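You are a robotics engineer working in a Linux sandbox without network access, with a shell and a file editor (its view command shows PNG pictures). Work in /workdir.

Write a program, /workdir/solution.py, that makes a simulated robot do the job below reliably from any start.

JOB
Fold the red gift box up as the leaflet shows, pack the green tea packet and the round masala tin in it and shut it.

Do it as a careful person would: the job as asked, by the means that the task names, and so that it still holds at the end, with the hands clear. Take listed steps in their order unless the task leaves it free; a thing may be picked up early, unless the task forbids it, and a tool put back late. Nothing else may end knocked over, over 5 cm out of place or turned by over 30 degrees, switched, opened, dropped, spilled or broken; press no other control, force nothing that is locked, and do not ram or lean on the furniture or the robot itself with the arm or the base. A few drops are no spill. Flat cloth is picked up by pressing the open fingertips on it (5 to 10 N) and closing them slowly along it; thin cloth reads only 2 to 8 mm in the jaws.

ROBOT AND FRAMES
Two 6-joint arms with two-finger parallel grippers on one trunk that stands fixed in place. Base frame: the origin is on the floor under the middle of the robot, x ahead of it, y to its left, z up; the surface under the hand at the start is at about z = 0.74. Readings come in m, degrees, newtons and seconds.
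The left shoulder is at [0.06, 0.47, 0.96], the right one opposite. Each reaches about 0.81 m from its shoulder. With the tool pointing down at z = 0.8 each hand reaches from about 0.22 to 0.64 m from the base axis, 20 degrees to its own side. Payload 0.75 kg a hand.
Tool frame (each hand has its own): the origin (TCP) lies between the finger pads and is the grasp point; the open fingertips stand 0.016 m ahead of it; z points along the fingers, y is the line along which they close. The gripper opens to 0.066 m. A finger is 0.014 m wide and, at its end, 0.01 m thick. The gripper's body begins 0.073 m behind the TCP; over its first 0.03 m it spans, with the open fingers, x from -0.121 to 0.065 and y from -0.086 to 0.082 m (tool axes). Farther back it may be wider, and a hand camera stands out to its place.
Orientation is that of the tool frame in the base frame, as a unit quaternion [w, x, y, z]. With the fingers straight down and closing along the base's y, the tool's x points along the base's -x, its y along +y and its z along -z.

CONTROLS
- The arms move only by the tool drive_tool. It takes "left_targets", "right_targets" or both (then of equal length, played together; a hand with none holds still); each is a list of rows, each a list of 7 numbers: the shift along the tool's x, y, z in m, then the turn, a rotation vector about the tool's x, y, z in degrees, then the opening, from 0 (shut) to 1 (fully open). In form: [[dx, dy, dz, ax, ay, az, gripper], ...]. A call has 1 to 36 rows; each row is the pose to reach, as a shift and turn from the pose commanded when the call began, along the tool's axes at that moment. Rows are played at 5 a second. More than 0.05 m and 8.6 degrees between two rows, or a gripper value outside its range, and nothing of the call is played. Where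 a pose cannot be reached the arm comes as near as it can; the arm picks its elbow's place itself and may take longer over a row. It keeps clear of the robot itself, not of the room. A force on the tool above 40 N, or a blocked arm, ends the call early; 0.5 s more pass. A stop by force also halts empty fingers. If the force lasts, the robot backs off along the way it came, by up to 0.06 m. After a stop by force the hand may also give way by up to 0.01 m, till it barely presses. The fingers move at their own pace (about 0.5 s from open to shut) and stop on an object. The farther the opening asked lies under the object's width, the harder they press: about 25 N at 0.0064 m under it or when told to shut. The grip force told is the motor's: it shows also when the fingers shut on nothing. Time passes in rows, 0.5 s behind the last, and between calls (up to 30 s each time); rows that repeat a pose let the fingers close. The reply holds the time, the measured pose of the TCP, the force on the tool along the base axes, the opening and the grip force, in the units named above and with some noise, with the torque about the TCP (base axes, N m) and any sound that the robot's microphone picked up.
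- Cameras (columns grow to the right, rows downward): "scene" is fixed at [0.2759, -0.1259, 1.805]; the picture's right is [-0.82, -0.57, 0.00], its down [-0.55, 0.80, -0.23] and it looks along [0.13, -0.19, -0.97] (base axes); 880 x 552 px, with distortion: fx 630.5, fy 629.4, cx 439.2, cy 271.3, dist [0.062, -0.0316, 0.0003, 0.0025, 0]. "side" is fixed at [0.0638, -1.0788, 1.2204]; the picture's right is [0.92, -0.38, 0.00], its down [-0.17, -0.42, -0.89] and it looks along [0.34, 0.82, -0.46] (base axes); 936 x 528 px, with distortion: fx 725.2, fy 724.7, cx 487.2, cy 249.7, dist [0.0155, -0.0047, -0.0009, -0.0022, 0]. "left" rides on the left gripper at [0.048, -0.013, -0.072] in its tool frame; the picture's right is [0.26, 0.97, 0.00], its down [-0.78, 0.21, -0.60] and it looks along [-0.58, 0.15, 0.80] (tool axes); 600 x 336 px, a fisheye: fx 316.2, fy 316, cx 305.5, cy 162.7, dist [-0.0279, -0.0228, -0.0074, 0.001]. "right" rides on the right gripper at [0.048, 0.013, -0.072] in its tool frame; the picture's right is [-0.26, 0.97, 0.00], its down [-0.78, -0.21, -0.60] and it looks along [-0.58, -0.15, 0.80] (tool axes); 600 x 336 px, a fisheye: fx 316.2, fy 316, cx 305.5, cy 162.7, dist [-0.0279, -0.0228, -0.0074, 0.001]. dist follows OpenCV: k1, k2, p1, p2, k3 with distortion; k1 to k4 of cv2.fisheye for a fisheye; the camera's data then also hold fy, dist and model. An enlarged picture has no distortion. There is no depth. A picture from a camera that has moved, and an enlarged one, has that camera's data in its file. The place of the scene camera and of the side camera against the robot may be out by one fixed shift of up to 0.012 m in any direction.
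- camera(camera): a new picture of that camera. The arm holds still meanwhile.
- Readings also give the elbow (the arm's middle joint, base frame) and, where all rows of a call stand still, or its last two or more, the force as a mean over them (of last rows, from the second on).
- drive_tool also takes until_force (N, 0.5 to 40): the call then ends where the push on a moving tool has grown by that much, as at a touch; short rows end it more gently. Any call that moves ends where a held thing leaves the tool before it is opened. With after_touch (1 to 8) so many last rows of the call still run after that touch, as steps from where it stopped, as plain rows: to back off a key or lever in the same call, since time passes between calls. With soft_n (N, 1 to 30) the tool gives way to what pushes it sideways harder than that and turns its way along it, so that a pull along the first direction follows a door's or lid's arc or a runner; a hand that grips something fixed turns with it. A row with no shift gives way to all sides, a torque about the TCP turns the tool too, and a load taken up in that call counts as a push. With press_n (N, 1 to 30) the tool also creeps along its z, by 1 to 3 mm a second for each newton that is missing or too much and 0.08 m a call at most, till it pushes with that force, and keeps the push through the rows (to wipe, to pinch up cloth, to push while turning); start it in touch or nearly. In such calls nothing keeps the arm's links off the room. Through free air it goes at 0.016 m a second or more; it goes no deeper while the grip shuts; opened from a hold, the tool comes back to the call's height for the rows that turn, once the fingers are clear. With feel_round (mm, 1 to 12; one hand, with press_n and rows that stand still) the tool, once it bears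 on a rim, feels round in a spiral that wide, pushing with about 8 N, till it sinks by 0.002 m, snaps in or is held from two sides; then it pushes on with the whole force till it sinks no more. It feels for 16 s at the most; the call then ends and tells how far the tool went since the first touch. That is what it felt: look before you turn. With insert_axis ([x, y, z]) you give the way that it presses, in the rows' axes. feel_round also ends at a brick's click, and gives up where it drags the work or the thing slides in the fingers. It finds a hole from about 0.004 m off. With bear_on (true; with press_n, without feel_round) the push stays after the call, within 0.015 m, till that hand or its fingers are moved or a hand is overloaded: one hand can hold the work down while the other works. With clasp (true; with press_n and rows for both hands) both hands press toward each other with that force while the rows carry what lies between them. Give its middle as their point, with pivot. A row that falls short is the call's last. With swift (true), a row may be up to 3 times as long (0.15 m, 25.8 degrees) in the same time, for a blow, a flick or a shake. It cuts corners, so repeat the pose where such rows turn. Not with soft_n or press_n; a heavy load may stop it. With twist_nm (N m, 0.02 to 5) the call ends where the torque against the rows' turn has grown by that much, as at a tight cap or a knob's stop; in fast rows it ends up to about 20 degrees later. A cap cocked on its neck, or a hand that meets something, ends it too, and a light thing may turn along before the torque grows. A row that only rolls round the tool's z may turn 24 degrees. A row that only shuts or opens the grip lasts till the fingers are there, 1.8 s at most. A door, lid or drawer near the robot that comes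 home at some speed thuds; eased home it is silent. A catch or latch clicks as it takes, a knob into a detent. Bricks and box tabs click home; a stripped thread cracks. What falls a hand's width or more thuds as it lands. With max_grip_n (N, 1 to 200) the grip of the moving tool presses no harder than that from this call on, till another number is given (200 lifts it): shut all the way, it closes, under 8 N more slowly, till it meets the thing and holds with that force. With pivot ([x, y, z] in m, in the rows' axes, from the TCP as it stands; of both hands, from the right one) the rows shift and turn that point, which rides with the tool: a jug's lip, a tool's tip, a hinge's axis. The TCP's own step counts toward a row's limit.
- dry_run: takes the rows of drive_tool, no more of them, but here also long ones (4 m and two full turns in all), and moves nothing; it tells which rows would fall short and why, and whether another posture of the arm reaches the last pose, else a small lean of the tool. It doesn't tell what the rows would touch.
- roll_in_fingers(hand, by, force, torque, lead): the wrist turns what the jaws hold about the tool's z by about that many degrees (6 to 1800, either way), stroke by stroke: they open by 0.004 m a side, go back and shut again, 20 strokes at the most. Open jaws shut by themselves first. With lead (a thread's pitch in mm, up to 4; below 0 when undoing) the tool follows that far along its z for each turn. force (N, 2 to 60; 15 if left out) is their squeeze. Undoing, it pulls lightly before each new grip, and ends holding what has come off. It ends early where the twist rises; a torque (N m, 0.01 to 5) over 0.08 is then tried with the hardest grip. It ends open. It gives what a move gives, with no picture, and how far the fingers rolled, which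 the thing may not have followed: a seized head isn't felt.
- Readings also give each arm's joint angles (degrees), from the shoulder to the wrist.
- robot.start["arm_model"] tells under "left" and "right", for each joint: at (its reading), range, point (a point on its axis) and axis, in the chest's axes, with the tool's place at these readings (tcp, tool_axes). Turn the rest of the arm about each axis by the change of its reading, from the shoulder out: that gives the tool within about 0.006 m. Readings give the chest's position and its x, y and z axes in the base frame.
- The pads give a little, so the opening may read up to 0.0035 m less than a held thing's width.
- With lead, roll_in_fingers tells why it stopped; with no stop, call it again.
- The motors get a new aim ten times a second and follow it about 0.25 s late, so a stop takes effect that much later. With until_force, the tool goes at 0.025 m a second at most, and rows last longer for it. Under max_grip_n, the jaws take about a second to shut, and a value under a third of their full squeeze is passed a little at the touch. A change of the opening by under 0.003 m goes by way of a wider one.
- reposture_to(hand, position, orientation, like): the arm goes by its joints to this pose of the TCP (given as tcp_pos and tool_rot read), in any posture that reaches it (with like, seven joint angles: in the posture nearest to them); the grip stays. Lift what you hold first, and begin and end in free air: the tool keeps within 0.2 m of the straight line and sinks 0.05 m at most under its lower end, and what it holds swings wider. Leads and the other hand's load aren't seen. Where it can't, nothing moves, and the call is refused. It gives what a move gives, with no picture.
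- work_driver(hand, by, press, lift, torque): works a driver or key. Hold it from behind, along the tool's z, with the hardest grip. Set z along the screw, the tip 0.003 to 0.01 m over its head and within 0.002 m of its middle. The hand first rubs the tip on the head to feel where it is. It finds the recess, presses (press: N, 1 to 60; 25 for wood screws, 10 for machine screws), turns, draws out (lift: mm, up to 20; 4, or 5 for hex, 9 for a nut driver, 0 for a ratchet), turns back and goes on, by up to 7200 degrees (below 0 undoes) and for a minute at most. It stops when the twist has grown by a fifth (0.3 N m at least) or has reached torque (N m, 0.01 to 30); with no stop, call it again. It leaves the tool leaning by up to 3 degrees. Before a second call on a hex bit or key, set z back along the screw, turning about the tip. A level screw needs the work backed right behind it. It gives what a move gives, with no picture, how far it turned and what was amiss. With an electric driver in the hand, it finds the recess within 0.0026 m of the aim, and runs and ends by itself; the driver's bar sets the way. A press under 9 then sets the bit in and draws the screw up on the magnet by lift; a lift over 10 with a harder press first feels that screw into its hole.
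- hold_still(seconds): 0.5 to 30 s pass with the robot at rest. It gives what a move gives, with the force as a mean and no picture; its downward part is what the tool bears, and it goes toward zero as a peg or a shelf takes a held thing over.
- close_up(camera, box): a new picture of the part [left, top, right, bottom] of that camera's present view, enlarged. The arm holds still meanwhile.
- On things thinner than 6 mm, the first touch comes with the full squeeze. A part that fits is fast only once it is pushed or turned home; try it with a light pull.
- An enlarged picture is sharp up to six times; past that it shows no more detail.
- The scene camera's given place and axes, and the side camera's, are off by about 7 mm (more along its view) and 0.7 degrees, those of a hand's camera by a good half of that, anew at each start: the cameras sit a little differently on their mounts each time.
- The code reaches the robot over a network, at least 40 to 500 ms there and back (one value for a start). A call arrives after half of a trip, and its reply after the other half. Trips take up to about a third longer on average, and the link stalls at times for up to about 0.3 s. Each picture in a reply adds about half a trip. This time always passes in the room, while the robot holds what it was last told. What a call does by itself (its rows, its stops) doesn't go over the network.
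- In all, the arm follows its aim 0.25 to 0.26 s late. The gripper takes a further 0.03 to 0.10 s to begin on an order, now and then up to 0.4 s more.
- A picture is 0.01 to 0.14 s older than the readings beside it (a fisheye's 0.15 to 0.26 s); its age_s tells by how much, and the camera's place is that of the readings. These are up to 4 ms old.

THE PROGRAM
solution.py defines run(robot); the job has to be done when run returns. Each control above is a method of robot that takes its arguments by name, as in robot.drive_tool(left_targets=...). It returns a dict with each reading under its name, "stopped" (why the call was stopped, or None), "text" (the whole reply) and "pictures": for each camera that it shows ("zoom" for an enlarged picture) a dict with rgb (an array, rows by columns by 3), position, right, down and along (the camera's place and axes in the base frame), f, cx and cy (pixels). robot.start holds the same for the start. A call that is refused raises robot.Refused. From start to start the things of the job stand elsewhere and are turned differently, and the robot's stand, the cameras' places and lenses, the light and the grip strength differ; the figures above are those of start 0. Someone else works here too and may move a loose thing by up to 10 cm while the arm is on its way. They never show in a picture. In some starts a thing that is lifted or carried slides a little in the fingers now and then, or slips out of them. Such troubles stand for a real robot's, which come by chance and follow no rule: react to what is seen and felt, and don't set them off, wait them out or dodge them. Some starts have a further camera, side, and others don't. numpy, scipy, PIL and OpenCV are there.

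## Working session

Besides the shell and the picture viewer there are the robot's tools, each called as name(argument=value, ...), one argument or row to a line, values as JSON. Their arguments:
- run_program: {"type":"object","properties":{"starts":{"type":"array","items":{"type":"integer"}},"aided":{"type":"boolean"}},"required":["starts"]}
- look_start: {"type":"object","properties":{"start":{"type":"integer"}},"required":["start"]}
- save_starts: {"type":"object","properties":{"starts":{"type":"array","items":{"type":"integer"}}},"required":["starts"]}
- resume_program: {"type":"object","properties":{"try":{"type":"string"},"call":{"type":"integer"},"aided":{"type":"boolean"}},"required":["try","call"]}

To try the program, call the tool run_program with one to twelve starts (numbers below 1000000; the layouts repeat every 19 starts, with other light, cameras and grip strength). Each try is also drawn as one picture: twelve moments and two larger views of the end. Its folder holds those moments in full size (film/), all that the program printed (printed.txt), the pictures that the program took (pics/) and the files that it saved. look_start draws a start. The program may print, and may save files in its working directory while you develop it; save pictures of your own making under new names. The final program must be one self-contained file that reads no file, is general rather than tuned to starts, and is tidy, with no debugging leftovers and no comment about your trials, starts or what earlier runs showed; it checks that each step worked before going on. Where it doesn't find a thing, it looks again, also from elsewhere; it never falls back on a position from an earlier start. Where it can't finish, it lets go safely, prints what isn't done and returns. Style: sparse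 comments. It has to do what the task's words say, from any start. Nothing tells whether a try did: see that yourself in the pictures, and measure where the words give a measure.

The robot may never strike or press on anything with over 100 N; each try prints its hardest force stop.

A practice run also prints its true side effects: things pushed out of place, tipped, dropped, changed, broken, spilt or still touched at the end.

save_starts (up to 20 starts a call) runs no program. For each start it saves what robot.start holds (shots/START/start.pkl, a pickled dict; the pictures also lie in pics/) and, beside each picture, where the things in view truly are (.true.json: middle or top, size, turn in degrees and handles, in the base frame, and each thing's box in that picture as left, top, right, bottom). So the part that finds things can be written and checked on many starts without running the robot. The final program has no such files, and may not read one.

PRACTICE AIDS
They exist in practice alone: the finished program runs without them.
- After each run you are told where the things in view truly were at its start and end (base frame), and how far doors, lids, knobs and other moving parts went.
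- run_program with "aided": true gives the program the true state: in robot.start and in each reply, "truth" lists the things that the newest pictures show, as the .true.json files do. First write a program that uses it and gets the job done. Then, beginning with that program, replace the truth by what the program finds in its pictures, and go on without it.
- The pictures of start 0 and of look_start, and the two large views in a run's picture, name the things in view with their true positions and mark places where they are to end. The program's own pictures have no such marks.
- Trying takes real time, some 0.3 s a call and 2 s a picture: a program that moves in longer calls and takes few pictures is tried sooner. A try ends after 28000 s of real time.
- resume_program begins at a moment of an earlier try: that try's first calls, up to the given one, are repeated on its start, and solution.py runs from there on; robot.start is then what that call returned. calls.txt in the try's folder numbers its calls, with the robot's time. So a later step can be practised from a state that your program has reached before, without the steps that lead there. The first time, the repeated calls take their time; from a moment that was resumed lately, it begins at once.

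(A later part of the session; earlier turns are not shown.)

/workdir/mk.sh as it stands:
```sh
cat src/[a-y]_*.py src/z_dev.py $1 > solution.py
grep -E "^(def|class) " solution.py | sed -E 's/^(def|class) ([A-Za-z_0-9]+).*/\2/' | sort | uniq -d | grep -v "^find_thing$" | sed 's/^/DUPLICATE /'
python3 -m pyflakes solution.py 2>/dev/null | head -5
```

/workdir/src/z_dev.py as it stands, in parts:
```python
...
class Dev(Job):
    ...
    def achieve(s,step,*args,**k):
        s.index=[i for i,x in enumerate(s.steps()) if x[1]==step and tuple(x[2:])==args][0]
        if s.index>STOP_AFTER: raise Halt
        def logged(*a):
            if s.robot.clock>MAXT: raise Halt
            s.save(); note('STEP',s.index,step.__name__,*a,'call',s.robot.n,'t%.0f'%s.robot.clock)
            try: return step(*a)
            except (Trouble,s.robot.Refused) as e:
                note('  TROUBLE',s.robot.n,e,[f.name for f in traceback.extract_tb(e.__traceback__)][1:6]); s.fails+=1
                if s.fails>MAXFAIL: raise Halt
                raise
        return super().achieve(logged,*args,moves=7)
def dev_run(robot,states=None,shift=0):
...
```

```bash
cd /workdir && sed -i 's/return super().achieve(logged,\*args,moves=7)/return super().achieve(logged,*args)/' src/z_dev.py && cat > e70.py <<'EOF'
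def run(robot):
    global AID, MAXT, MAXFAIL
    AID=False; MAXT=2600; MAXFAIL=7
    dev_run(robot)
EOF
sh mk.sh e70.py; ls runs | grep 082; cat sm.py
```

```text
082_start19
082_start20
082_start21
082_start22
082_start23
082_start25
082_start26
082_start29
082_start30
082_start32
082_start34
082_start36
import sys,re,glob
for d in sorted(glob.glob('runs/'+sys.argv[1]+'*')):
    L=open(d+'/log.txt').read().split('\n'); out=[]; lo=int(sys.argv[2]) if len(sys.argv)>2 else 0; k=0
    for l in L:
        w=l.split()
        if not w: continue
        if w[0]=='STEP':
            if int(w[1])!=k and int(w[1])>=lo: out.append('[%s]'%w[1])
            k=int(w[1])
        elif k<lo: continue
        elif w[0]=='slide': out.append('S')
        elif w[0]=='slid':
            v=[float(x) for x in re.findall(r'-?\d+\.?\d*',l)]
            if max(map(abs,v))>5: out.append('off%.0f,%.0f,%.0f'%tuple(v))
        elif w[0] in('look','glance'):
            if ' e ' not in l:
                if 'NOHOLD' in l: out.append('NOHOLD'+w[1])
                elif w[0]=='look': out.append('L')
                continue
            m=l.split('|')[0].split(' e ')[1].split(); e=[float(x) for x in m[:3]]
            big=[x for x in m[3:] if x!='FIXED' and abs(int(re.search(r'[+-]\d+$',x).group()))>7 and x[0] not in 'ri']
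            if 'FIXED' in l or 'NOHOLD' in l: out.append('%s%s!(%s%s%s)'%(w[0][0].upper(),w[1],'NOHOLD ' if 'NOHOLD' in l else '','e%.0f,%.0f,%.0f '%tuple(e) if max(abs(e[0]),abs(e[1]),abs(e[2])*2)>2.4 else '',' '.join(big) or ' '.join(x for x in m[3:] if x!='FIXED')))
            elif w[0]=='look': out.append('L')
        elif w[0] in('STOP','REFUSED'): out.append(w[0]+w[1])
        elif w[0]=='TROUBLE': out.append('<%s %s>'%(w[1],' '.join(l.split('[')[0].split()[2:])[:45]))
        elif w[0]=='TEXT': out.append('"%s"'%' '.join(w[1:])[:30])
        elif w[0]=='calib': out.append('cal'+w[2])
        elif w[0]=='thing' and 'score' in w and float(w[w.index('score')+1])<0.46: out.append('t%s:%s'%(w[1],w[w.index('score')+1]))
        elif w[0] in('END','HALT') or 'Error' in w[0]: out.append(l[:150])
    print(d[9:],' '.join(out))
```

run_program(
  starts=[38,40,41,43,46,47,48,50,51,52,54,56],
  aided=true,
)

```text
start 38: the program ran to its end; ended at 2480 s after 1088 calls; force stops 1, the hardest at 42 N; side effects: none; picture: runs/085_start38/film.png
truly, at the start (base frame, m): red gift box middle [0.369, -0.361, 0.747], turned 130.0 degrees; green tea packet middle [0.541, -0.13, 0.754], turned 113.0 degrees; red gift box inside top [0.366, -0.363, 0.748], turned 130.0 degrees; round masala tin middle [0.395, -0.047, 0.754], turned 16.0 degrees; red gift box right inner wall middle [0.255, -0.225, 0.747], turned to -0.0 degrees (shut 90.0, open 0.0); red gift box right front ear middle [0.364, -0.224, 0.747], turned to -0.0 degrees (shut 90.0, open 0.0); red gift box right wall top middle [0.275, -0.249, 0.747], turned to -0.0 degrees (shut 90.0, open 0.0); red gift box right outer wall middle [0.295, -0.273, 0.747], turned to 0.0 degrees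 (shut 90.0, open 0.0); red gift box back wall middle [0.304, -0.416, 0.747], turned to -0.0 degrees (shut 90.0, open 0.0); grey work board middle [0.31, -0.402, 0.743], turned -135.0 degrees; red gift box right back ear middle [0.236, -0.332, 0.747], turned to 0.0 degrees (shut 90.0, open 0.0); red gift box lid middle [0.24, -0.47, 0.747], turned to -0.0 degrees (shut 90.0, open 0.0); red gift box right lid wing middle [0.175, -0.395, 0.747], turned to 0.0 degrees (shut 90.0, open 0.0); red gift box front wall middle [0.434, -0.306, 0.747], turned to 0.0 degrees (shut 90.0, open 0.0); red gift box left back ear middle [0.375, -0.497, 0.747], turned to 0.0 degrees (shut 90.0, open 0.0); red gift box left outer wall middle [0.444, -0.449, 0.747], turned to -0.0 degrees (shut 90.0, open 0.0)
truly, at the end (base frame, m): red gift box middle [0.589, -0.121, 0.747], turned -124.0 degrees; green tea packet middle [0.603, -0.105, 0.756], turned -36.0 degrees; red gift box inside top [0.592, -0.123, 0.748], turned -124.0 degrees; round masala tin middle [0.575, -0.16, 0.756], turned -23.0 degrees; grey work board middle [0.328, -0.368, 0.743], turned -135.0 degrees; leaflet middle [0.535, -0.663, 0.873], turned -130.0 degrees; red gift box right wall top middle [0.541, -0.19, 0.805], turned to 89.0 degrees (shut 90.0, open 0.0); red gift box right outer wall middle [0.54, -0.192, 0.776], turned to 89.5 degrees (shut 90.0, open 0.0); red gift box right front ear middle [0.516, -0.173, 0.774], turned to 89.5 degrees (shut 90.0, open 0.0)
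truly, parts that move: red gift box right inner wall turns from 90 (shut) to 0 (open) degrees: -0 at the start, -0 to 106 on the way, 90.2 at the end; red gift box right front ear turns from 90 (shut) to 0 (open) degrees: -0 at the start, -26.1 to 152.1 on the way, 89.5 at the end; red gift box right wall top turns from 90 (shut) to 0 (open) degrees: -0 at the start, -0.1 to 98.5 on the way, 89 at the end; red gift box right outer wall turns from 90 (shut) to 0 (open) degrees: 0 at the start, -0.1 to 90.3 on the way, 89.5 at the end; red gift box back wall turns from 90 (shut) to 0 (open) degrees: -0 at the start, -0.2 to 145.7 on the way, 83.9 at the end; red gift box right back ear turns from 90 (shut) to 0 (open) degrees: 0 at the start, -26.8 to 151.7 on the way, 89.5 at the end; red gift box lid turns from 90 (shut) to 0 (open) degrees: -0 at the start, -1.4 to 98.4 on the way, 98.2 at the end; red gift box right lid wing turns from 90 (shut) to 0 (open) degrees: 0 at the start, 0 to 156.4 on the way, 91.2 at the end

start 40: the program ran to its end; ended at 1696 s after 876 calls; force stops 0; side effects: none; picture: runs/085_start40/film.png
truly, at the start (base frame, m): red gift box middle [0.325, -0.111, 0.747], turned -90.0 degrees; green tea packet middle [0.382, 0.158, 0.754], turned 99.0 degrees; red gift box inside top [0.329, -0.111, 0.748], turned -90.0 degrees; round masala tin middle [0.373, 0.263, 0.754], turned -116.0 degrees; red gift box back wall middle [0.411, -0.111, 0.747], turned to -0.0 degrees (shut 90.0, open 0.0); grey work board middle [0.398, -0.111, 0.743], turned -90.0 degrees; red gift box right back ear middle [0.409, -0.219, 0.747], turned to 0.0 degrees (shut 90.0, open 0.0); red gift box right outer wall middle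 [0.326, -0.226, 0.747], turned to 0.0 degrees (shut 90.0, open 0.0); red gift box lid middle [0.494, -0.11, 0.747], turned to -0.0 degrees (shut 90.0, open 0.0); red gift box right lid wing middle [0.496, -0.21, 0.747], turned to 0.0 degrees (shut 90.0, open 0.0); red gift box right wall top middle [0.326, -0.257, 0.747], turned to -0.0 degrees (shut 90.0, open 0.0); red gift box right inner wall middle [0.326, -0.288, 0.747], turned to -0.0 degrees (shut 90.0, open 0.0); red gift box left back ear middle [0.408, -0.003, 0.747], turned to 0.0 degrees (shut 90.0, open 0.0); red gift box front wall middle [0.241, -0.112, 0.747], turned to 0.0 degrees (shut 90.0, open 0.0); red gift box right front ear middle [0.243, -0.22, 0.747], turned to -0.0 degrees (shut 90.0, open 0.0); red gift box left outer wall middle [0.325, 0.004, 0.747], turned to 0.0 degrees (shut 90.0, open 0.0)
truly, at the end (base frame, m): red gift box middle [0.404, -0.162, 0.747], turned -88.0 degrees; green tea packet middle [0.412, -0.138, 0.756], turned -176.0 degrees; red gift box inside top [0.408, -0.162, 0.748], turned -88.0 degrees; round masala tin middle [0.423, -0.208, 0.756], turned -19.0 degrees; red gift box right wall top middle [0.406, -0.246, 0.805], turned to 89.0 degrees (shut 90.0, open 0.0); red gift box right front ear middle [0.375, -0.246, 0.774], turned to 89.5 degrees (shut 90.0, open 0.0); red gift box right outer wall middle [0.406, -0.248, 0.776], turned to 89.5 degrees (shut 90.0, open 0.0); red gift box right inner wall middle [0.406, -0.243, 0.777], turned to 90.3 degrees (shut 90.0, open 0.0); red gift box right lid wing middle [0.411, -0.238, 0.781], turned to 91.8 degrees (shut 90.0, open 0.0); red gift box right back ear middle [0.44, -0.244, 0.776], turned to 89.5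 degrees (shut 90.0, open 0.0); red gift box lid middle [0.409, -0.162, 0.803], turned to 96.6 degrees (shut 90.0, open 0.0); red gift box front wall middle [0.348, -0.164, 0.776], turned to 90.1 degrees (shut 90.0, open 0.0); red gift box tuck flap middle [0.352, -0.163, 0.775], turned to 82.5 degrees (shut 90.0, open 0.0); red gift box back wall middle [0.462, -0.16, 0.776], turned to 85.6 degrees (shut 90.0, open 0.0)
truly, parts that move: red gift box back wall turns from 90 (shut) to 0 (open) degrees: -0 at the start, -0.4 to 145.7 on the way, 85.6 at the end; red gift box right back ear turns from 90 (shut) to 0 (open) degrees: 0 at the start, -26.7 to 148.8 on the way, 89.5 at the end; red gift box right outer wall turns from 90 (shut) to 0 (open) degrees: 0 at the start, -0.2 to 90 on the way, 89.5 at the end; red gift box lid turns from 90 (shut) to 0 (open) degrees: -0 at the start, -1.5 to 96.6 on the way, 96.6 at the end; red gift box right lid wing turns from 90 (shut) to 0 (open) degrees: 0 at the start, 0 to 159.2 on the way, 91.8 at the end; red gift box right wall top turns from 90 (shut) to 0 (open) degrees: -0 at the start, -0.9 to 99.8 on the way, 89 at the end; red gift box right inner wall turns from 90 (shut) to 0 (open) degrees: -0 at the start, -0.1 to 104.2 on the way, 90.3 at the end; red gift box left back ear turns from 90 (shut) to 0 (open) degrees: 0 at the start, -11.2 to 144.4 on the way, 89.5 at the end

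start 41: the program ran to its end; ended at 1839 s after 941 calls; force stops 1, the hardest at 40 N; side effects: none; picture: runs/085_start41/film.png
truly, at the start (base frame, m): red gift box middle [0.384, -0.132, 0.747], turned -90.0 degrees; green tea packet middle [0.422, 0.133, 0.754], turned -43.0 degrees; red gift box inside top [0.388, -0.132, 0.748], turned -90.0 degrees; round masala tin middle [0.309, 0.208, 0.754], turned 61.0 degrees; red gift box right outer wall middle [0.384, -0.247, 0.747], turned to 0.0 degrees (shut 90.0, open 0.0); red gift box right wall top middle [0.384, -0.278, 0.747], turned to -0.0 degrees (shut 90.0, open 0.0); red gift box right front ear middle [0.301, -0.24, 0.747], turned to -0.0 degrees (shut 90.0, open 0.0); red gift box front wall middle [0.299, -0.132, 0.747], turned to 0.0 degrees (shut 90.0, open 0.0); red gift box right back ear middle [0.467, -0.24, 0.747], turned to 0.0 degrees (shut 90.0, open 0.0); grey work board middle [0.457, -0.132, 0.743], turned -90.0 degrees; red gift box back wall middle [0.469, -0.132, 0.747], turned to -0.0 degrees (shut 90.0, open 0.0); red gift box right inner wall middle [0.384, -0.309, 0.747], turned to -0.0 degrees (shut 90.0, open 0.0); red gift box left inner wall middle [0.384, 0.045, 0.747], turned to -0.0 degrees (shut 90.0, open 0.0); red gift box left wall top middle [0.384, 0.014, 0.747], turned to -0.0 degrees (shut 90.0, open 0.0); red gift box left outer wall middle [0.384, -0.017, 0.747], turned to 0.0 degrees (shut 90.0, open 0.0); red gift box left front ear middle [0.301, -0.024, 0.747], turned to -0.0 degrees (shut 90.0, open 0.0)
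truly, at the end (base frame, m): red gift box middle [0.592, -0.085, 0.747], turned -129.0 degrees; green tea packet middle [0.608, -0.07, 0.756], turned 142.0 degrees; red gift box inside top [0.595, -0.088, 0.748], turned -129.0 degrees; round masala tin middle [0.574, -0.128, 0.756], turned 144.0 degrees; red gift box right wall top middle [0.539, -0.15, 0.805], turned to 87.0 degrees (shut 90.0, open 0.0)
truly, parts that move: red gift box right outer wall turns from 90 (shut) to 0 (open) degrees: 0 at the start, -0.1 to 90.1 on the way, 89.5 at the end; red gift box right wall top turns from 90 (shut) to 0 (open) degrees: -0 at the start, -0.6 to 91 on the way, 87 at the end; red gift box right front ear turns from 90 (shut) to 0 (open) degrees: -0 at the start, -27.5 to 152.1 on the way, 89.5 at the end; red gift box front wall turns from 90 (shut) to 0 (open) degrees: 0 at the start, -0.3 to 145.8 on the way, 91.3 at the end; red gift box right back ear turns from 90 (shut) to 0 (open) degrees: 0 at the start, -26.7 to 148.4 on the way, 89.7 at the end; red gift box back wall turns from 90 (shut) to 0 (open) degrees: -0 at the start, -0.1 to 145.7 on the way, 83.8 at the end; red gift box right inner wall turns from 90 (shut) to 0 (open) degrees: -0 at the start, -0 to 107.9 on the way, 92.3 at the end; red gift box left inner wall turns from 90 (shut) to 0 (open) degrees: -0 at the start, -0.2 to 105.3 on the way, 91.4 at the end

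start 43: the program ran to its end; ended at 1971 s after 830 calls; force stops 0; side effects: none; picture: runs/085_start43/film.png
truly, at the start (base frame, m): red gift box middle [0.374, -0.143, 0.747], turned -131.0 degrees; green tea packet middle [0.484, 0.201, 0.754], turned 13.0 degrees; red gift box inside top [0.377, -0.145, 0.748], turned -131.0 degrees; round masala tin middle [0.381, 0.235, 0.754], turned -171.0 degrees; red gift box front wall middle [0.31, -0.087, 0.747], turned to 0.0 degrees (shut 90.0, open 0.0); grey work board middle [0.407, -0.082, 0.743], turned -90.0 degrees; red gift box left front ear middle [0.382, -0.007, 0.747], turned to -0.0 degrees (shut 90.0, open 0.0); red gift box right front ear middle [0.24, -0.17, 0.747], turned to -0.0 degrees (shut 90.0, open 0.0); red gift box left outer wall middle [0.449, -0.056, 0.747], turned to 0.0 degrees (shut 90.0, open 0.0); red gift box right outer wall middle [0.299, -0.23, 0.747], turned to 0.0 degrees (shut 90.0, open 0.0); red gift box back wall middle [0.438, -0.199, 0.747], turned to -0.0 degrees (shut 90.0, open 0.0); red gift box left wall top middle [0.47, -0.032, 0.747], turned to -0.0 degrees (shut 90.0, open 0.0); red gift box right wall top middle [0.278, -0.253, 0.747], turned to -0.0 degrees (shut 90.0, open 0.0); red gift box left back ear middle [0.508, -0.116, 0.747], turned to 0.0 degrees (shut 90.0, open 0.0); red gift box right back ear middle [0.366, -0.279, 0.747], turned to 0.0 degrees (shut 90.0, open 0.0); red gift box left inner wall middle [0.49, -0.009, 0.747], turned to -0.0 degrees (shut 90.0, open 0.0)
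truly, at the end (base frame, m): red gift box middle [0.395, -0.141, 0.747], turned -96.0 degrees; green tea packet middle [0.401, -0.117, 0.756], turned -5.0 degrees; red gift box inside top [0.399, -0.142, 0.748], turned -96.0 degrees; round masala tin middle [0.41, -0.184, 0.756], turned -86.0 degrees; red gift box right wall top middle [0.386, -0.225, 0.805], turned to 87.8 degrees (shut 90.0, open 0.0); red gift box right outer wall middle [0.386, -0.227, 0.776], turned to 89.5 degrees (shut 90.0, open 0.0); red gift box right inner wall middle [0.387, -0.222, 0.777], turned to 91.5 degrees (shut 90.0, open 0.0); red gift box right lid wing middle [0.391, -0.218, 0.781], turned to 92.3 degrees (shut 90.0, open 0.0); red gift box right back ear middle [0.419, -0.228, 0.776], turned to 89.5 degrees (shut 90.0, open 0.0); red gift box lid middle [0.4, -0.142, 0.803], turned to 96.1 degrees (shut 90.0, open 0.0); red gift box front wall middle [0.339, -0.135, 0.776], turned to 89.5 degrees (shut 90.0, open 0.0); red gift box tuck flap middle [0.344, -0.136, 0.775], turned to 82.9 degrees (shut 90.0, open 0.0); red gift box back wall middle [0.453, -0.148, 0.776], turned to 86.0 degrees (shut 90.0, open 0.0)
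truly, parts that move: red gift box front wall turns from 90 (shut) to 0 (open) degrees: 0 at the start, -0.5 to 145.4 on the way, 89.5 at the end; red gift box left front ear turns from 90 (shut) to 0 (open) degrees: -0 at the start, -10.4 to 152.8 on the way, 89.5 at the end; red gift box right front ear turns from 90 (shut) to 0 (open) degrees: -0 at the start, -26.2 to 151.5 on the way, 89.5 at the end; red gift box left outer wall turns from 90 (shut) to 0 (open) degrees: 0 at the start, -0.3 to 90.1 on the way, 89.5 at the end; red gift box right outer wall turns from 90 (shut) to 0 (open) degrees: 0 at the start, -0.2 to 89.8 on the way, 89.5 at the end; red gift box back wall turns from 90 (shut) to 0 (open) degrees: -0 at the start, -0.3 to 145.5 on the way, 86 at the end; red gift box left wall top turns from 90 (shut) to 0 (open) degrees: -0 at the start, -2.1 to 89.9 on the way, 87.4 at the end; red gift box right wall top turns from 90 (shut) to 0 (open) degrees: -0 at the start, -0.4 to 92 on the way, 87.8 at the end

start 46: the program ran to its end; ended at 1962 s after 907 calls; force stops 0; side effects: none; picture: runs/085_start46/film.png
truly, at the start (base frame, m): red gift box middle [0.334, -0.082, 0.747], turned -90.0 degrees; green tea packet middle [0.38, 0.274, 0.754], turned 69.0 degrees; red gift box inside top [0.338, -0.082, 0.748], turned -90.0 degrees; round masala tin middle [0.467, 0.152, 0.754], turned 158.0 degrees; red gift box right outer wall middle [0.334, -0.197, 0.747], turned to 0.0 degrees (shut 90.0, open 0.0); red gift box front wall middle [0.249, -0.082, 0.747], turned to 0.0 degrees (shut 90.0, open 0.0); red gift box back wall middle [0.419, -0.082, 0.747], turned to -0.0 degrees (shut 90.0, open 0.0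); grey work board middle [0.407, -0.082, 0.743], turned -90.0 degrees; red gift box right wall top middle [0.334, -0.228, 0.747], turned to -0.0 degrees (shut 90.0, open 0.0); red gift box right front ear middle [0.251, -0.19, 0.747], turned to -0.0 degrees (shut 90.0, open 0.0); red gift box right back ear middle [0.417, -0.19, 0.747], turned to 0.0 degrees (shut 90.0, open 0.0); red gift box right inner wall middle [0.334, -0.259, 0.747], turned to -0.0 degrees (shut 90.0, open 0.0); red gift box left outer wall middle [0.334, 0.033, 0.747], turned to 0.0 degrees (shut 90.0, open 0.0); red gift box left inner wall middle [0.334, 0.095, 0.747], turned to -0.0 degrees (shut 90.0, open 0.0); red gift box left front ear middle [0.251, 0.026, 0.747], turned to -0.0 degrees (shut 90.0, open 0.0); red gift box left back ear middle [0.417, 0.026, 0.747], turned to 0.0 degrees (shut 90.0, open 0.0)
truly, at the end (base frame, m): red gift box middle [0.387, -0.165, 0.747], turned -90.0 degrees; green tea packet middle [0.391, -0.141, 0.756], turned 180.0 degrees; red gift box inside top [0.391, -0.165, 0.748], turned -90.0 degrees; round masala tin middle [0.404, -0.207, 0.756], turned -135.0 degrees; red gift box right wall top middle [0.387, -0.249, 0.805], turned to 88.5 degrees (shut 90.0, open 0.0); red gift box right front ear middle [0.356, -0.249, 0.774], turned to 89.5 degrees (shut 90.0, open 0.0); red gift box right outer wall middle [0.387, -0.251, 0.776], turned to 89.5 degrees (shut 90.0, open 0.0); red gift box right inner wall middle [0.387, -0.246, 0.777], turned to 90.8 degrees (shut 90.0, open 0.0); red gift box right lid wing middle [0.392, -0.242, 0.781], turned to 92.8 degrees (shut 90.0, open 0.0); red gift box right back ear middle [0.42, -0.249, 0.776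], turned to 89.5 degrees (shut 90.0, open 0.0); red gift box lid middle [0.392, -0.165, 0.803], turned to 96.7 degrees (shut 90.0, open 0.0); red gift box front wall middle [0.331, -0.165, 0.776], turned to 90.4 degrees (shut 90.0, open 0.0); red gift box tuck flap middle [0.335, -0.165, 0.775], turned to 82.3 degrees (shut 90.0, open 0.0); red gift box back wall middle [0.445, -0.165, 0.776], turned to 85.4 degrees (shut 90.0, open 0.0)
truly, parts that move: red gift box right outer wall turns from 90 (shut) to 0 (open) degrees: 0 at the start, -0.1 to 90.3 on the way, 89.5 at the end; red gift box front wall turns from 90 (shut) to 0 (open) degrees: 0 at the start, -0.2 to 145.7 on the way, 90.4 at the end; red gift box back wall turns from 90 (shut) to 0 (open) degrees: -0 at the start, -0.3 to 145.6 on the way, 85.4 at the end; red gift box right wall top turns from 90 (shut) to 0 (open) degrees: -0 at the start, -0.7 to 95.2 on the way, 88.5 at the end; red gift box right front ear turns from 90 (shut) to 0 (open) degrees: -0 at the start, -27.2 to 151.9 on the way, 89.5 at the end; red gift box right back ear turns from 90 (shut) to 0 (open) degrees: 0 at the start, -26.6 to 148.2 on the way, 89.5 at the end; red gift box right inner wall turns from 90 (shut) to 0 (open) degrees: -0 at the start, -0.1 to 106.8 on the way, 90.8 at the end; red gift box left outer wall turns from 90 (shut) to 0 (open) degrees: 0 at the start, -0.6 to 89.7 on the way, 89.5 at the end

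start 47: the program ran to its end; ended at 1657 s after 778 calls; force stops 0; side effects: tea mailer front is still touched; picture: runs/085_start47/film.png
truly, at the start (base frame, m): red gift box middle [0.329, -0.091, 0.747], turned -90.0 degrees; green tea packet middle [0.486, 0.255, 0.754], turned -151.0 degrees; red gift box inside top [0.333, -0.091, 0.748], turned -90.0 degrees; round masala tin middle [0.279, 0.3, 0.754], turned -100.0 degrees; red gift box back wall middle [0.414, -0.091, 0.747], turned to -0.0 degrees (shut 90.0, open 0.0); grey work board middle [0.402, -0.091, 0.743], turned -90.0 degrees; red gift box front wall middle [0.245, -0.09, 0.747], turned to 0.0 degrees (shut 90.0, open 0.0); red gift box right outer wall middle [0.329, -0.206, 0.747], turned to 0.0 degrees (shut 90.0, open 0.0); red gift box left outer wall middle [0.33, 0.024, 0.747], turned to 0.0 degrees (shut 90.0, open 0.0); red gift box right back ear middle [0.412, -0.199, 0.747], turned to 0.0 degrees (shut 90.0, open 0.0); red gift box right front ear middle [0.245, -0.199, 0.747], turned to -0.0 degrees (shut 90.0, open 0.0); red gift box left back ear middle [0.413, 0.017, 0.747], turned to 0.0 degrees (shut 90.0, open 0.0); red gift box right wall top middle [0.328, -0.237, 0.747], turned to -0.0 degrees (shut 90.0, open 0.0); red gift box left front ear middle [0.246, 0.018, 0.747], turned to -0.0 degrees (shut 90.0, open 0.0); red gift box left wall top middle [0.33, 0.055, 0.747], turned to -0.0 degrees (shut 90.0, open 0.0); red gift box lid middle [0.498, -0.092, 0.747], turned to -0.0 degrees (shut 90.0, open 0.0)
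truly, at the end (base frame, m): red gift box middle [0.427, -0.085, 0.747], turned -118.0 degrees; green tea packet middle [0.486, 0.256, 0.754], turned -151.0 degrees; red gift box inside top [0.43, -0.087, 0.748], turned -118.0 degrees; round masala tin middle [0.279, 0.301, 0.754], turned -100.0 degrees; red gift box front wall middle [0.377, -0.059, 0.776], turned to 90.1 degrees (shut 90.0, open 0.0); red gift box left front ear middle [0.438, 0.003, 0.774], turned to 89.5 degrees (shut 90.0, open 0.0); red gift box left wall top middle [0.466, -0.011, 0.805], turned to 88.1 degrees (shut 90.0, open 0.0); red gift box left inner wall middle [0.465, -0.014, 0.777], turned to 91.2 degrees (shut 90.0, open 0.0); red gift box left outer wall middle [0.467, -0.009, 0.776], turned to 89.5 degrees (shut 90.0, open 0.0); red gift box right inner wall middle [0.366, -0.199, 0.817], turned to 14.3 degrees (shut 90.0, open 0.0); grey work board middle [0.402, -0.09, 0.743], turned -90.0 degrees; red gift box right wall top middle [0.365, -0.201, 0.786], turned to 41.9 degrees (shut 90.0, open 0.0); red gift box left back ear middle [0.496, -0.027, 0.777], turned to 89.5 degrees (shut 90.0, open 0.0); red gift box right lid wing middle [0.438, -0.204, 0.861], turned to 0.4 degrees (shut 90.0, open 0.0); red gift box back wall middle [0.478, -0.113, 0.776], turned to 84.9 degrees (shut 90.0, open 0.0); red gift box right front ear middle [0.359, -0.145, 0.774], turned to 88.5 degrees (shut 90.0, open 0.0)
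truly, parts that move: red gift box back wall turns from 90 (shut) to 0 (open) degrees: -0 at the start, -0.3 to 145.5 on the way, 84.9 at the end; red gift box front wall turns from 90 (shut) to 0 (open) degrees: 0 at the start, -0.5 to 145.6 on the way, 90.1 at the end; red gift box right outer wall turns from 90 (shut) to 0 (open) degrees: 0 at the start, -0.1 to 73.7 on the way, 38.8 at the end; red gift box left outer wall turns from 90 (shut) to 0 (open) degrees: 0 at the start, -0.2 to 89.8 on the way, 89.5 at the end; red gift box right back ear turns from 90 (shut) to 0 (open) degrees: 0 at the start, -25.9 to 147.5 on the way, 85.9 at the end; red gift box right front ear turns from 90 (shut) to 0 (open) degrees: -0 at the start, -26.6 to 151.5 on the way, 88.5 at the end; red gift box left back ear turns from 90 (shut) to 0 (open) degrees: 0 at the start, -10.9 to 144.6 on the way, 89.5 at the end; red gift box right wall top turns from 90 (shut) to 0 (open) degrees: -0 at the start, -1.4 to 76.8 on the way, 41.9 at the end

start 48: the program ran to its end; ended at 503 s after 208 calls; force stops 0; side effects: none; picture: runs/085_start48/film.png
truly, at the start (base frame, m): red gift box middle [0.303, -0.187, 0.747], turned -158.0 degrees; green tea packet middle [0.579, 0.129, 0.754], turned 48.0 degrees; red gift box inside top [0.305, -0.191, 0.748], turned -158.0 degrees; round masala tin middle [0.47, 0.064, 0.754], turned -68.0 degrees; red gift box left lid wing middle [0.459, -0.308, 0.747], turned to 0.0 degrees (shut 90.0, open 0.0); leaflet middle [0.639, -0.426, 0.873], turned -134.0 degrees; red gift box tuck flap middle [0.397, -0.419, 0.747], turned to -0.0 degrees (shut 90.0, open 0.0); red gift box lid middle [0.367,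 -0.344, 0.747], turned to -0.0 degrees (shut 90.0, open 0.0); red gift box left front ear middle [0.372, -0.07, 0.747], turned to -0.0 degrees (shut 90.0, open 0.0); red gift box left back ear middle [0.435, -0.224, 0.747], turned to 0.0 degrees (shut 90.0, open 0.0); red gift box back wall middle [0.335, -0.266, 0.747], turned to -0.0 degrees (shut 90.0, open 0.0); red gift box front wall middle [0.272, -0.109, 0.747], turned to 0.0 degrees (shut 90.0, open 0.0); red gift box right lid wing middle [0.275, -0.383, 0.747], turned to 0.0 degrees (shut 90.0, open 0.0); grey work board middle [0.371, -0.204, 0.743], turned -135.0 degrees; red gift box left wall top middle [0.439, -0.133, 0.747], turned to -0.0 degrees (shut 90.0, open 0.0); red gift box left outer wall middle [0.41, -0.144, 0.747], turned to 0.0 degrees (shut 90.0, open 0.0)
truly, at the end (base frame, m): red gift box middle [0.272, -0.209, 0.747], turned -158.0 degrees; green tea packet middle [0.579, 0.129, 0.754], turned 48.0 degrees; red gift box inside top [0.273, -0.213, 0.748], turned -158.0 degrees; round masala tin middle [0.454, 0.113, 0.754], turned -68.0 degrees; red gift box right outer wall middle [0.165, -0.252, 0.747], turned to -0.0 degrees (shut 90.0, open 0.0); red gift box right back ear middle [0.203, -0.327, 0.747], turned to 0.1 degrees (shut 90.0, open 0.0); red gift box front wall middle [0.24, -0.131, 0.747], turned to 0.0 degrees (shut 90.0, open 0.0); red gift box back wall middle [0.304, -0.288, 0.747], turned to -0.0 degrees (shut 90.0, open 0.0); red gift box right lid wing middle [0.244, -0.404, 0.747], turned to 0.0 degrees (shut 90.0, open 0.0); red gift box left front ear middle [0.341, -0.091, 0.747], turned to 0.1 degrees (shut 90.0, open 0.0); red gift box lid middle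 [0.335, -0.366, 0.747], turned to 0.0 degrees (shut 90.0, open 0.0); grey work board middle [0.371, -0.204, 0.743], turned -135.0 degrees; red gift box left outer wall middle [0.379, -0.166, 0.747], turned to 0.0 degrees (shut 90.0, open 0.0); red gift box left back ear middle [0.403, -0.246, 0.747], turned to 0.0 degrees (shut 90.0, open 0.0); red gift box left wall top middle [0.408, -0.154, 0.747], turned to -0.2 degrees (shut 90.0, open 0.0); red gift box tuck flap middle [0.365, -0.44, 0.747], turned to 0.0 degrees (shut 90.0, open 0.0)
truly, parts that move: red gift box left lid wing turns from 90 (shut) to 0 (open) degrees: 0 at the start, 0 to 0 on the way, 0 at the end; red gift box tuck flap turns from 90 (shut) to 0 (open) degrees: -0 at the start, -0 to -0 on the way, 0 at the end; red gift box lid turns from 90 (shut) to 0 (open) degrees: -0 at the start, -0 to -0 on the way, 0 at the end; red gift box left front ear turns from 90 (shut) to 0 (open) degrees: -0 at the start, -0 to 0.1 on the way, 0.1 at the end; red gift box left back ear turns from 90 (shut) to 0 (open) degrees: 0 at the start, 0 to 0 on the way, 0 at the end; red gift box back wall turns from 90 (shut) to 0 (open) degrees: -0 at the start, -0.1 to -0 on the way, -0 at the end; red gift box front wall turns from 90 (shut) to 0 (open) degrees: 0 at the start, -0.1 to 0.1 on the way, 0 at the end; red gift box right lid wing turns from 90 (shut) to 0 (open) degrees: 0 at the start, 0 to 0 on the way, 0 at the end

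start 50: the program ran to its end; ended at 302 s after 170 calls; force stops 0; side effects: none; picture: runs/085_start50/film.png
truly, at the start (base frame, m): red gift box middle [0.376, -0.108, 0.747], turned -92.0 degrees; green tea packet middle [0.475, 0.213, 0.754], turned -149.0 degrees; red gift box inside top [0.38, -0.109, 0.748], turned -92.0 degrees; round masala tin middle [0.279, 0.193, 0.754], turned -99.0 degrees; red gift box front wall middle [0.292, -0.106, 0.747], turned to 0.0 degrees (shut 90.0, open 0.0); red gift box right front ear middle [0.289, -0.214, 0.747], turned to -0.0 degrees (shut 90.0, open 0.0); red gift box right outer wall middle [0.372, -0.223, 0.747], turned to 0.0 degrees (shut 90.0, open 0.0); grey work board middle [0.445, -0.137, 0.743], turned -90.0 degrees; red gift box left front ear middle [0.297, 0.002, 0.747], turned to -0.0 degrees (shut 90.0, open 0.0); red gift box back wall middle [0.461, -0.111, 0.747], turned to -0.0 degrees (shut 90.0, open 0.0); red gift box left outer wall middle [0.38, 0.006, 0.747], turned to 0.0 degrees (shut 90.0, open 0.0); red gift box right wall top middle [0.371, -0.255, 0.747], turned to -0.0 degrees (shut 90.0, open 0.0); red gift box left inner wall middle [0.382, 0.069, 0.747], turned to -0.0 degrees (shut 90.0, open 0.0); red gift box right back ear middle [0.456, -0.219, 0.747], turned to 0.0 degrees (shut 90.0, open 0.0); red gift box left wall top middle [0.381, 0.038, 0.747], turned to -0.0 degrees (shut 90.0, open 0.0); red gift box right inner wall middle [0.37, -0.286, 0.747], turned to -0.0 degrees (shut 90.0, open 0.0)
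truly, at the end (base frame, m): red gift box middle [0.376, -0.108, 0.747], turned -92.0 degrees; green tea packet middle [0.475, 0.213, 0.754], turned -149.0 degrees; red gift box inside top [0.38, -0.109, 0.748], turned -92.0 degrees; round masala tin middle [0.279, 0.193, 0.754], turned -99.0 degrees; red gift box right inner wall middle [0.37, -0.286, 0.747], turned to -0.0 degrees (shut 90.0, open 0.0); red gift box right wall top middle [0.371, -0.255, 0.747], turned to -0.0 degrees (shut 90.0, open 0.0); red gift box right front ear middle [0.289, -0.214, 0.747], turned to -0.0 degrees (shut 90.0, open 0.0); red gift box right outer wall middle [0.372, -0.223, 0.747], turned to 0.0 degrees (shut 90.0, open 0.0); red gift box right back ear middle [0.456, -0.219, 0.747], turned to 0.0 degrees (shut 90.0, open 0.0); red gift box right lid wing middle [0.543, -0.214, 0.747], turned to 0.0 degrees (shut 90.0, open 0.0)
truly, parts that move: red gift box front wall turns from 90 (shut) to 0 (open) degrees: 0 at the start, 0 to 0 on the way, 0 at the end; red gift box right front ear turns from 90 (shut) to 0 (open) degrees: -0 at the start, -0 to -0 on the way, -0 at the end; red gift box right outer wall turns from 90 (shut) to 0 (open) degrees: 0 at the start, 0 to 0 on the way, 0 at the end; red gift box left front ear turns from 90 (shut) to 0 (open) degrees: -0 at the start, -0 to -0 on the way, -0 at the end; red gift box back wall turns from 90 (shut) to 0 (open) degrees: -0 at the start, -0 to -0 on the way, -0 at the end; red gift box left outer wall turns from 90 (shut) to 0 (open) degrees: 0 at the start, 0 to 0 on the way, 0 at the end; red gift box right wall top turns from 90 (shut) to 0 (open) degrees: -0 at the start, -0 to -0 on the way, -0 at the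 end; red gift box left inner wall turns from 90 (shut) to 0 (open) degrees: -0 at the start, -0 to -0 on the way, -0 at the end

start 51: the program ran to its end; ended at 296 s after 183 calls; force stops 0; side effects: none; picture: runs/085_start51/film.png
truly, at the start (base frame, m): red gift box middle [0.417, -0.319, 0.747], turned 160.0 degrees; green tea packet middle [0.522, -0.112, 0.754], turned 139.0 degrees; red gift box inside top [0.416, -0.323, 0.748], turned 160.0 degrees; round masala tin middle [0.407, -0.056, 0.754], turned 90.0 degrees; red gift box right front ear middle [0.345, -0.203, 0.747], turned to -0.0 degrees (shut 90.0, open 0.0); red gift box lid middle [0.358, -0.478, 0.747], turned to -0.0 degrees (shut 90.0, open 0.0); red gift box right lid wing middle [0.265, -0.445, 0.747], turned to 0.0 degrees (shut 90.0, open 0.0); grey work board middle [0.284, -0.427, 0.743], turned -135.0 degrees; red gift box back wall middle [0.387, -0.399, 0.747], turned to -0.0 degrees (shut 90.0, open 0.0); red gift box right back ear middle [0.287, -0.36, 0.747], turned to 0.0 degrees (shut 90.0, open 0.0); red gift box tuck flap middle [0.33, -0.553, 0.747], turned to -0.0 degrees (shut 90.0, open 0.0); red gift box left lid wing middle [0.451, -0.514, 0.747], turned to 0.0 degrees (shut 90.0, open 0.0); red gift box right outer wall middle [0.309, -0.279, 0.747], turned to 0.0 degrees (shut 90.0, open 0.0); red gift box right inner wall middle [0.251, -0.258, 0.747], turned to -0.0 degrees (shut 90.0, open 0.0); red gift box left back ear middle [0.489, -0.435, 0.747], turned to 0.0 degrees (shut 90.0, open 0.0); red gift box right wall top middle [0.28, -0.268, 0.747], turned to -0.0 degrees (shut 90.0, open 0.0)
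truly, at the end (base frame, m): red gift box middle [0.417, -0.319, 0.747], turned 160.0 degrees; green tea packet middle [0.522, -0.112, 0.754], turned 139.0 degrees; red gift box inside top [0.416, -0.323, 0.748], turned 160.0 degrees; round masala tin middle [0.407, -0.056, 0.754], turned 90.0 degrees; red gift box right lid wing middle [0.265, -0.445, 0.747], turned to 0.0 degrees (shut 90.0, open 0.0); red gift box lid middle [0.358, -0.478, 0.747], turned to -0.0 degrees (shut 90.0, open 0.0); grey work board middle [0.284, -0.427, 0.743], turned -135.0 degrees; red gift box tuck flap middle [0.33, -0.553, 0.747], turned to -0.0 degrees (shut 90.0, open 0.0); red gift box right back ear middle [0.287, -0.36, 0.747], turned to 0.0 degrees (shut 90.0, open 0.0); red gift box back wall middle [0.387, -0.399, 0.747], turned to -0.0 degrees (shut 90.0, open 0.0); red gift box left lid wing middle [0.451, -0.514, 0.747], turned to 0.0 degrees (shut 90.0, open 0.0); red gift box right outer wall middle [0.309, -0.279, 0.747], turned to 0.0 degrees (shut 90.0, open 0.0); red gift box left back ear middle [0.489, -0.435, 0.747], turned to 0.0 degrees (shut 90.0, open 0.0); red gift box right wall top middle [0.28, -0.268, 0.747], turned to -0.0 degrees (shut 90.0, open 0.0); red gift box right inner wall middle [0.251, -0.258, 0.747], turned to -0.0 degrees (shut 90.0, open 0.0); leaflet middle [0.565, -0.618, 0.873], turned -137.0 degrees
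truly, parts that move: red gift box right front ear turns from 90 (shut) to 0 (open) degrees: -0 at the start, -0 to -0 on the way, -0 at the end; red gift box lid turns from 90 (shut) to 0 (open) degrees: -0 at the start, -0 to -0 on the way, -0 at the end; red gift box right lid wing turns from 90 (shut) to 0 (open) degrees: 0 at the start, 0 to 0 on the way, 0 at the end; red gift box back wall turns from 90 (shut) to 0 (open) degrees: -0 at the start, -0 to -0 on the way, -0 at the end; red gift box right back ear turns from 90 (shut) to 0 (open) degrees: 0 at the start, 0 to 0 on the way, 0 at the end; red gift box tuck flap turns from 90 (shut) to 0 (open) degrees: -0 at the start, -0 to -0 on the way, -0 at the end; red gift box left lid wing turns from 90 (shut) to 0 (open) degrees: 0 at the start, 0 to 0 on the way, 0 at the end; red gift box right outer wall turns from 90 (shut) to 0 (open) degrees: 0 at the start, 0 to 0 on the way, 0 at the end

start 52: the program ran to its end; ended at 1947 s after 930 calls; force stops 0; side effects: none; picture: runs/085_start52/film.png
truly, at the start (base frame, m): red gift box middle [0.383, -0.117, 0.747], turned -90.0 degrees; green tea packet middle [0.533, 0.209, 0.754], turned -119.0 degrees; red gift box inside top [0.387, -0.117, 0.748], turned -90.0 degrees; round masala tin middle [0.321, 0.224, 0.754], turned -46.0 degrees; red gift box left inner wall middle [0.383, 0.06, 0.747], turned to -0.0 degrees (shut 90.0, open 0.0); red gift box left wall top middle [0.383, 0.029, 0.747], turned to -0.0 degrees (shut 90.0, open 0.0); red gift box front wall middle [0.298, -0.117, 0.747], turned to 0.0 degrees (shut 90.0, open 0.0); red gift box left front ear middle [0.299, -0.009, 0.747], turned to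 -0.0 degrees (shut 90.0, open 0.0); red gift box left outer wall middle [0.383, -0.002, 0.747], turned to 0.0 degrees (shut 90.0, open 0.0); red gift box left back ear middle [0.466, -0.009, 0.747], turned to 0.0 degrees (shut 90.0, open 0.0); red gift box right front ear middle [0.3, -0.225, 0.747], turned to -0.0 degrees (shut 90.0, open 0.0); red gift box left lid wing middle [0.553, -0.017, 0.747], turned to 0.0 degrees (shut 90.0, open 0.0); red gift box right outer wall middle [0.383, -0.232, 0.747], turned to 0.0 degrees (shut 90.0, open 0.0); grey work board middle [0.456, -0.117, 0.743], turned -90.0 degrees; red gift box back wall middle [0.468, -0.117, 0.747], turned to -0.0 degrees (shut 90.0, open 0.0); red gift box right wall top middle [0.383, -0.263, 0.747], turned to -0.0 degrees (shut 90.0, open 0.0)
truly, at the end (base frame, m): red gift box middle [0.397, -0.167, 0.747], turned -96.0 degrees; green tea packet middle [0.404, -0.144, 0.756], turned -6.0 degrees; red gift box inside top [0.401, -0.168, 0.748], turned -96.0 degrees; round masala tin middle [0.411, -0.21, 0.756], turned 75.0 degrees; red gift box right wall top middle [0.389, -0.251, 0.805], turned to 88.2 degrees (shut 90.0, open 0.0); red gift box right front ear middle [0.357, -0.247, 0.774], turned to 89.5 degrees (shut 90.0, open 0.0); red gift box right outer wall middle [0.388, -0.253, 0.776], turned to 89.5 degrees (shut 90.0, open 0.0); red gift box right inner wall middle [0.389, -0.248, 0.777], turned to 91.1 degrees (shut 90.0, open 0.0); red gift box right lid wing middle [0.395, -0.244, 0.781], turned to 93.5 degrees (shut 90.0, open 0.0); red gift box right back ear middle [0.422, -0.254, 0.777], turned to 89.5 degrees (shut 90.0, open 0.0); red gift box lid middle [0.403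, -0.168, 0.803], turned to 97.3 degrees (shut 90.0, open 0.0); red gift box front wall middle [0.341, -0.162, 0.776], turned to 90.1 degrees (shut 90.0, open 0.0); red gift box tuck flap middle [0.346, -0.162, 0.775], turned to 81.6 degrees (shut 90.0, open 0.0); red gift box back wall middle [0.455, -0.173, 0.776], turned to 84.8 degrees (shut 90.0, open 0.0)
truly, parts that move: red gift box left inner wall turns from 90 (shut) to 0 (open) degrees: -0 at the start, -0.5 to 107.6 on the way, 92.4 at the end; red gift box left wall top turns from 90 (shut) to 0 (open) degrees: -0 at the start, -1.2 to 88.6 on the way, 86.9 at the end; red gift box front wall turns from 90 (shut) to 0 (open) degrees: 0 at the start, -0.6 to 145.4 on the way, 90.1 at the end; red gift box left front ear turns from 90 (shut) to 0 (open) degrees: -0 at the start, -9.6 to 151.6 on the way, 89.5 at the end; red gift box left outer wall turns from 90 (shut) to 0 (open) degrees: 0 at the start, -0.1 to 90.3 on the way, 89.5 at the end; red gift box left back ear turns from 90 (shut) to 0 (open) degrees: 0 at the start, -11.1 to 145.3 on the way, 89.5 at the end; red gift box right front ear turns from 90 (shut) to 0 (open) degrees: -0 at the start, -25.9 to 152.3 on the way, 89.5 at the end; red gift box left lid wing turns from 90 (shut) to 0 (open) degrees: 0 at the start, 0 to 158.8 on the way, 92.6 at the end

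start 54: the program ran to its end; ended at 1926 s after 853 calls; force stops 0; side effects: none; picture: runs/085_start54/film.png
truly, at the start (base frame, m): red gift box middle [0.384, -0.132, 0.747], turned -90.0 degrees; green tea packet middle [0.448, 0.246, 0.754], turned 20.0 degrees; red gift box inside top [0.388, -0.132, 0.748], turned -90.0 degrees; round masala tin middle [0.346, 0.259, 0.754], turned 31.0 degrees; red gift box front wall middle [0.299, -0.132, 0.747], turned to 0.0 degrees (shut 90.0, open 0.0); red gift box right front ear middle [0.301, -0.24, 0.747], turned to -0.0 degrees (shut 90.0, open 0.0); red gift box right outer wall middle [0.384, -0.247, 0.747], turned to 0.0 degrees (shut 90.0, open 0.0); red gift box left front ear middle [0.301, -0.024, 0.747], turned to -0.0 degrees (shut 90.0, open 0.0); red gift box left inner wall middle [0.384, 0.045, 0.747], turned to -0.0 degrees (shut 90.0, open 0.0); red gift box left outer wall middle [0.384, -0.017, 0.747], turned to 0.0 degrees (shut 90.0, open 0.0); grey work board middle [0.457, -0.132, 0.743], turned -90.0 degrees; red gift box right wall top middle [0.384, -0.278, 0.747], turned to -0.0 degrees (shut 90.0, open 0.0); red gift box back wall middle [0.469, -0.132, 0.747], turned to -0.0 degrees (shut 90.0, open 0.0); red gift box left wall top middle [0.384, 0.014, 0.747], turned to -0.0 degrees (shut 90.0, open 0.0); red gift box right inner wall middle [0.384, -0.309, 0.747], turned to -0.0 degrees (shut 90.0, open 0.0); red gift box right back ear middle [0.467, -0.24, 0.747], turned to 0.0 degrees (shut 90.0, open 0.0)
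truly, at the end (base frame, m): red gift box middle [0.393, -0.16, 0.747], turned -90.0 degrees; green tea packet middle [0.394, -0.137, 0.756], turned -179.0 degrees; red gift box inside top [0.397, -0.16, 0.748], turned -90.0 degrees; round masala tin middle [0.411, -0.2, 0.756], turned -151.0 degrees; red gift box right wall top middle [0.393, -0.243, 0.805], turned to 87.7 degrees (shut 90.0, open 0.0); red gift box right front ear middle [0.362, -0.243, 0.774], turned to 89.5 degrees (shut 90.0, open 0.0); red gift box right outer wall middle [0.393, -0.246, 0.776], turned to 89.5 degrees (shut 90.0, open 0.0); red gift box right inner wall middle [0.393, -0.24, 0.777], turned to 91.5 degrees (shut 90.0, open 0.0); red gift box right lid wing middle [0.398, -0.236, 0.781], turned to 92.8 degrees (shut 90.0, open 0.0); red gift box right back ear middle [0.427, -0.243, 0.776], turned to 89.5 degrees (shut 90.0, open 0.0); red gift box lid middle [0.399, -0.16, 0.803], turned to 97.2 degrees (shut 90.0, open 0.0); red gift box front wall middle [0.337, -0.16, 0.776], turned to 90.1 degrees (shut 90.0, open 0.0); red gift box tuck flap middle [0.341, -0.16, 0.775], turned to 81.8 degrees (shut 90.0, open 0.0); red gift box back wall middle [0.451, -0.159, 0.776], turned to 85.0 degrees (shut 90.0, open 0.0)
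truly, parts that move: red gift box front wall turns from 90 (shut) to 0 (open) degrees: 0 at the start, -0.6 to 145.3 on the way, 90.1 at the end; red gift box right front ear turns from 90 (shut) to 0 (open) degrees: -0 at the start, -25.6 to 151.5 on the way, 89.5 at the end; red gift box right outer wall turns from 90 (shut) to 0 (open) degrees: 0 at the start, -0.1 to 89.9 on the way, 89.5 at the end; red gift box left front ear turns from 90 (shut) to 0 (open) degrees: -0 at the start, -10.4 to 151.9 on the way, 89.5 at the end; red gift box left inner wall turns from 90 (shut) to 0 (open) degrees: -0 at the start, -0.3 to 108 on the way, 91.1 at the end; red gift box left outer wall turns from 90 (shut) to 0 (open) degrees: 0 at the start, -0.1 to 90.1 on the way, 89.5 at the end; red gift box right wall top turns from 90 (shut) to 0 (open) degrees: -0 at the start, -1 to 95.4 on the way, 87.7 at the end; red gift box back wall turns from 90 (shut) to 0 (open) degrees: -0 at the start, -0.2 to 145.6 on the way, 85 at the end

start 56: the program ran to its end; ended at 2253 s after 905 calls; force stops 0; side effects: none; picture: runs/085_start56/film.png
truly, at the start (base frame, m): red gift box middle [0.384, -0.132, 0.747], turned -90.0 degrees; green tea packet middle [0.296, 0.219, 0.754], turned 112.0 degrees; red gift box inside top [0.388, -0.132, 0.748], turned -90.0 degrees; round masala tin middle [0.542, 0.13, 0.754], turned -76.0 degrees; red gift box right outer wall middle [0.384, -0.247, 0.747], turned to 0.0 degrees (shut 90.0, open 0.0); red gift box right front ear middle [0.301, -0.24, 0.747], turned to -0.0 degrees (shut 90.0, open 0.0); red gift box right wall top middle [0.384, -0.278, 0.747], turned to -0.0 degrees (shut 90.0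, open 0.0); red gift box front wall middle [0.299, -0.132, 0.747], turned to 0.0 degrees (shut 90.0, open 0.0); red gift box right back ear middle [0.468, -0.24, 0.747], turned to 0.0 degrees (shut 90.0, open 0.0); grey work board middle [0.457, -0.132, 0.743], turned -90.0 degrees; red gift box back wall middle [0.469, -0.132, 0.747], turned to -0.0 degrees (shut 90.0, open 0.0); red gift box right inner wall middle [0.384, -0.309, 0.747], turned to -0.0 degrees (shut 90.0, open 0.0); red gift box left inner wall middle [0.384, 0.045, 0.747], turned to -0.0 degrees (shut 90.0, open 0.0); red gift box left outer wall middle [0.384, -0.017, 0.747], turned to 0.0 degrees (shut 90.0, open 0.0); red gift box left wall top middle [0.384, 0.014, 0.747], turned to -0.0 degrees (shut 90.0, open 0.0); red gift box left front ear middle [0.301, -0.024, 0.747], turned to -0.0 degrees (shut 90.0, open 0.0)
truly, at the end (base frame, m): red gift box middle [0.396, -0.146, 0.747], turned -96.0 degrees; green tea packet middle [0.4, -0.122, 0.756], turned -7.0 degrees; red gift box inside top [0.4, -0.146, 0.748], turned -96.0 degrees; round masala tin middle [0.407, -0.187, 0.756], turned -16.0 degrees; red gift box right wall top middle [0.387, -0.229, 0.805], turned to 90.1 degrees (shut 90.0, open 0.0); red gift box right front ear middle [0.355, -0.225, 0.774], turned to 89.5 degrees (shut 90.0, open 0.0); red gift box right outer wall middle [0.386, -0.231, 0.776], turned to 89.5 degrees (shut 90.0, open 0.0); red gift box right inner wall middle [0.387, -0.226, 0.777], turned to 89.2 degrees (shut 90.0, open 0.0); red gift box right lid wing middle [0.392, -0.222, 0.781], turned to 93.7 degrees (shut 90.0, open 0.0); red gift box right back ear middle [0.42, -0.232, 0.776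], turned to 89.5 degrees (shut 90.0, open 0.0); red gift box lid middle [0.401, -0.146, 0.803], turned to 96.6 degrees (shut 90.0, open 0.0); red gift box front wall middle [0.34, -0.14, 0.776], turned to 89.9 degrees (shut 90.0, open 0.0); red gift box tuck flap middle [0.345, -0.14, 0.775], turned to 82.5 degrees (shut 90.0, open 0.0); red gift box back wall middle [0.454, -0.152, 0.776], turned to 85.6 degrees (shut 90.0, open 0.0)
truly, parts that move: red gift box right outer wall turns from 90 (shut) to 0 (open) degrees: 0 at the start, -0.1 to 90.1 on the way, 89.5 at the end; red gift box right front ear turns from 90 (shut) to 0 (open) degrees: -0 at the start, -26.4 to 152.7 on the way, 89.5 at the end; red gift box right wall top turns from 90 (shut) to 0 (open) degrees: -0 at the start, -1.4 to 100.3 on the way, 90.1 at the end; red gift box front wall turns from 90 (shut) to 0 (open) degrees: 0 at the start, -0.6 to 145.5 on the way, 89.9 at the end; red gift box right back ear turns from 90 (shut) to 0 (open) degrees: 0 at the start, -26.6 to 149.3 on the way, 89.5 at the end; red gift box back wall turns from 90 (shut) to 0 (open) degrees: -0 at the start, -0.3 to 145.7 on the way, 85.6 at the end; red gift box right inner wall turns from 90 (shut) to 0 (open) degrees: -0 at the start, -0.1 to 107.5 on the way, 89.2 at the end; red gift box left inner wall turns from 90 (shut) to 0 (open) degrees: -0 at the start, -0.1 to 105.7 on the way, 90.7 at the end
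```

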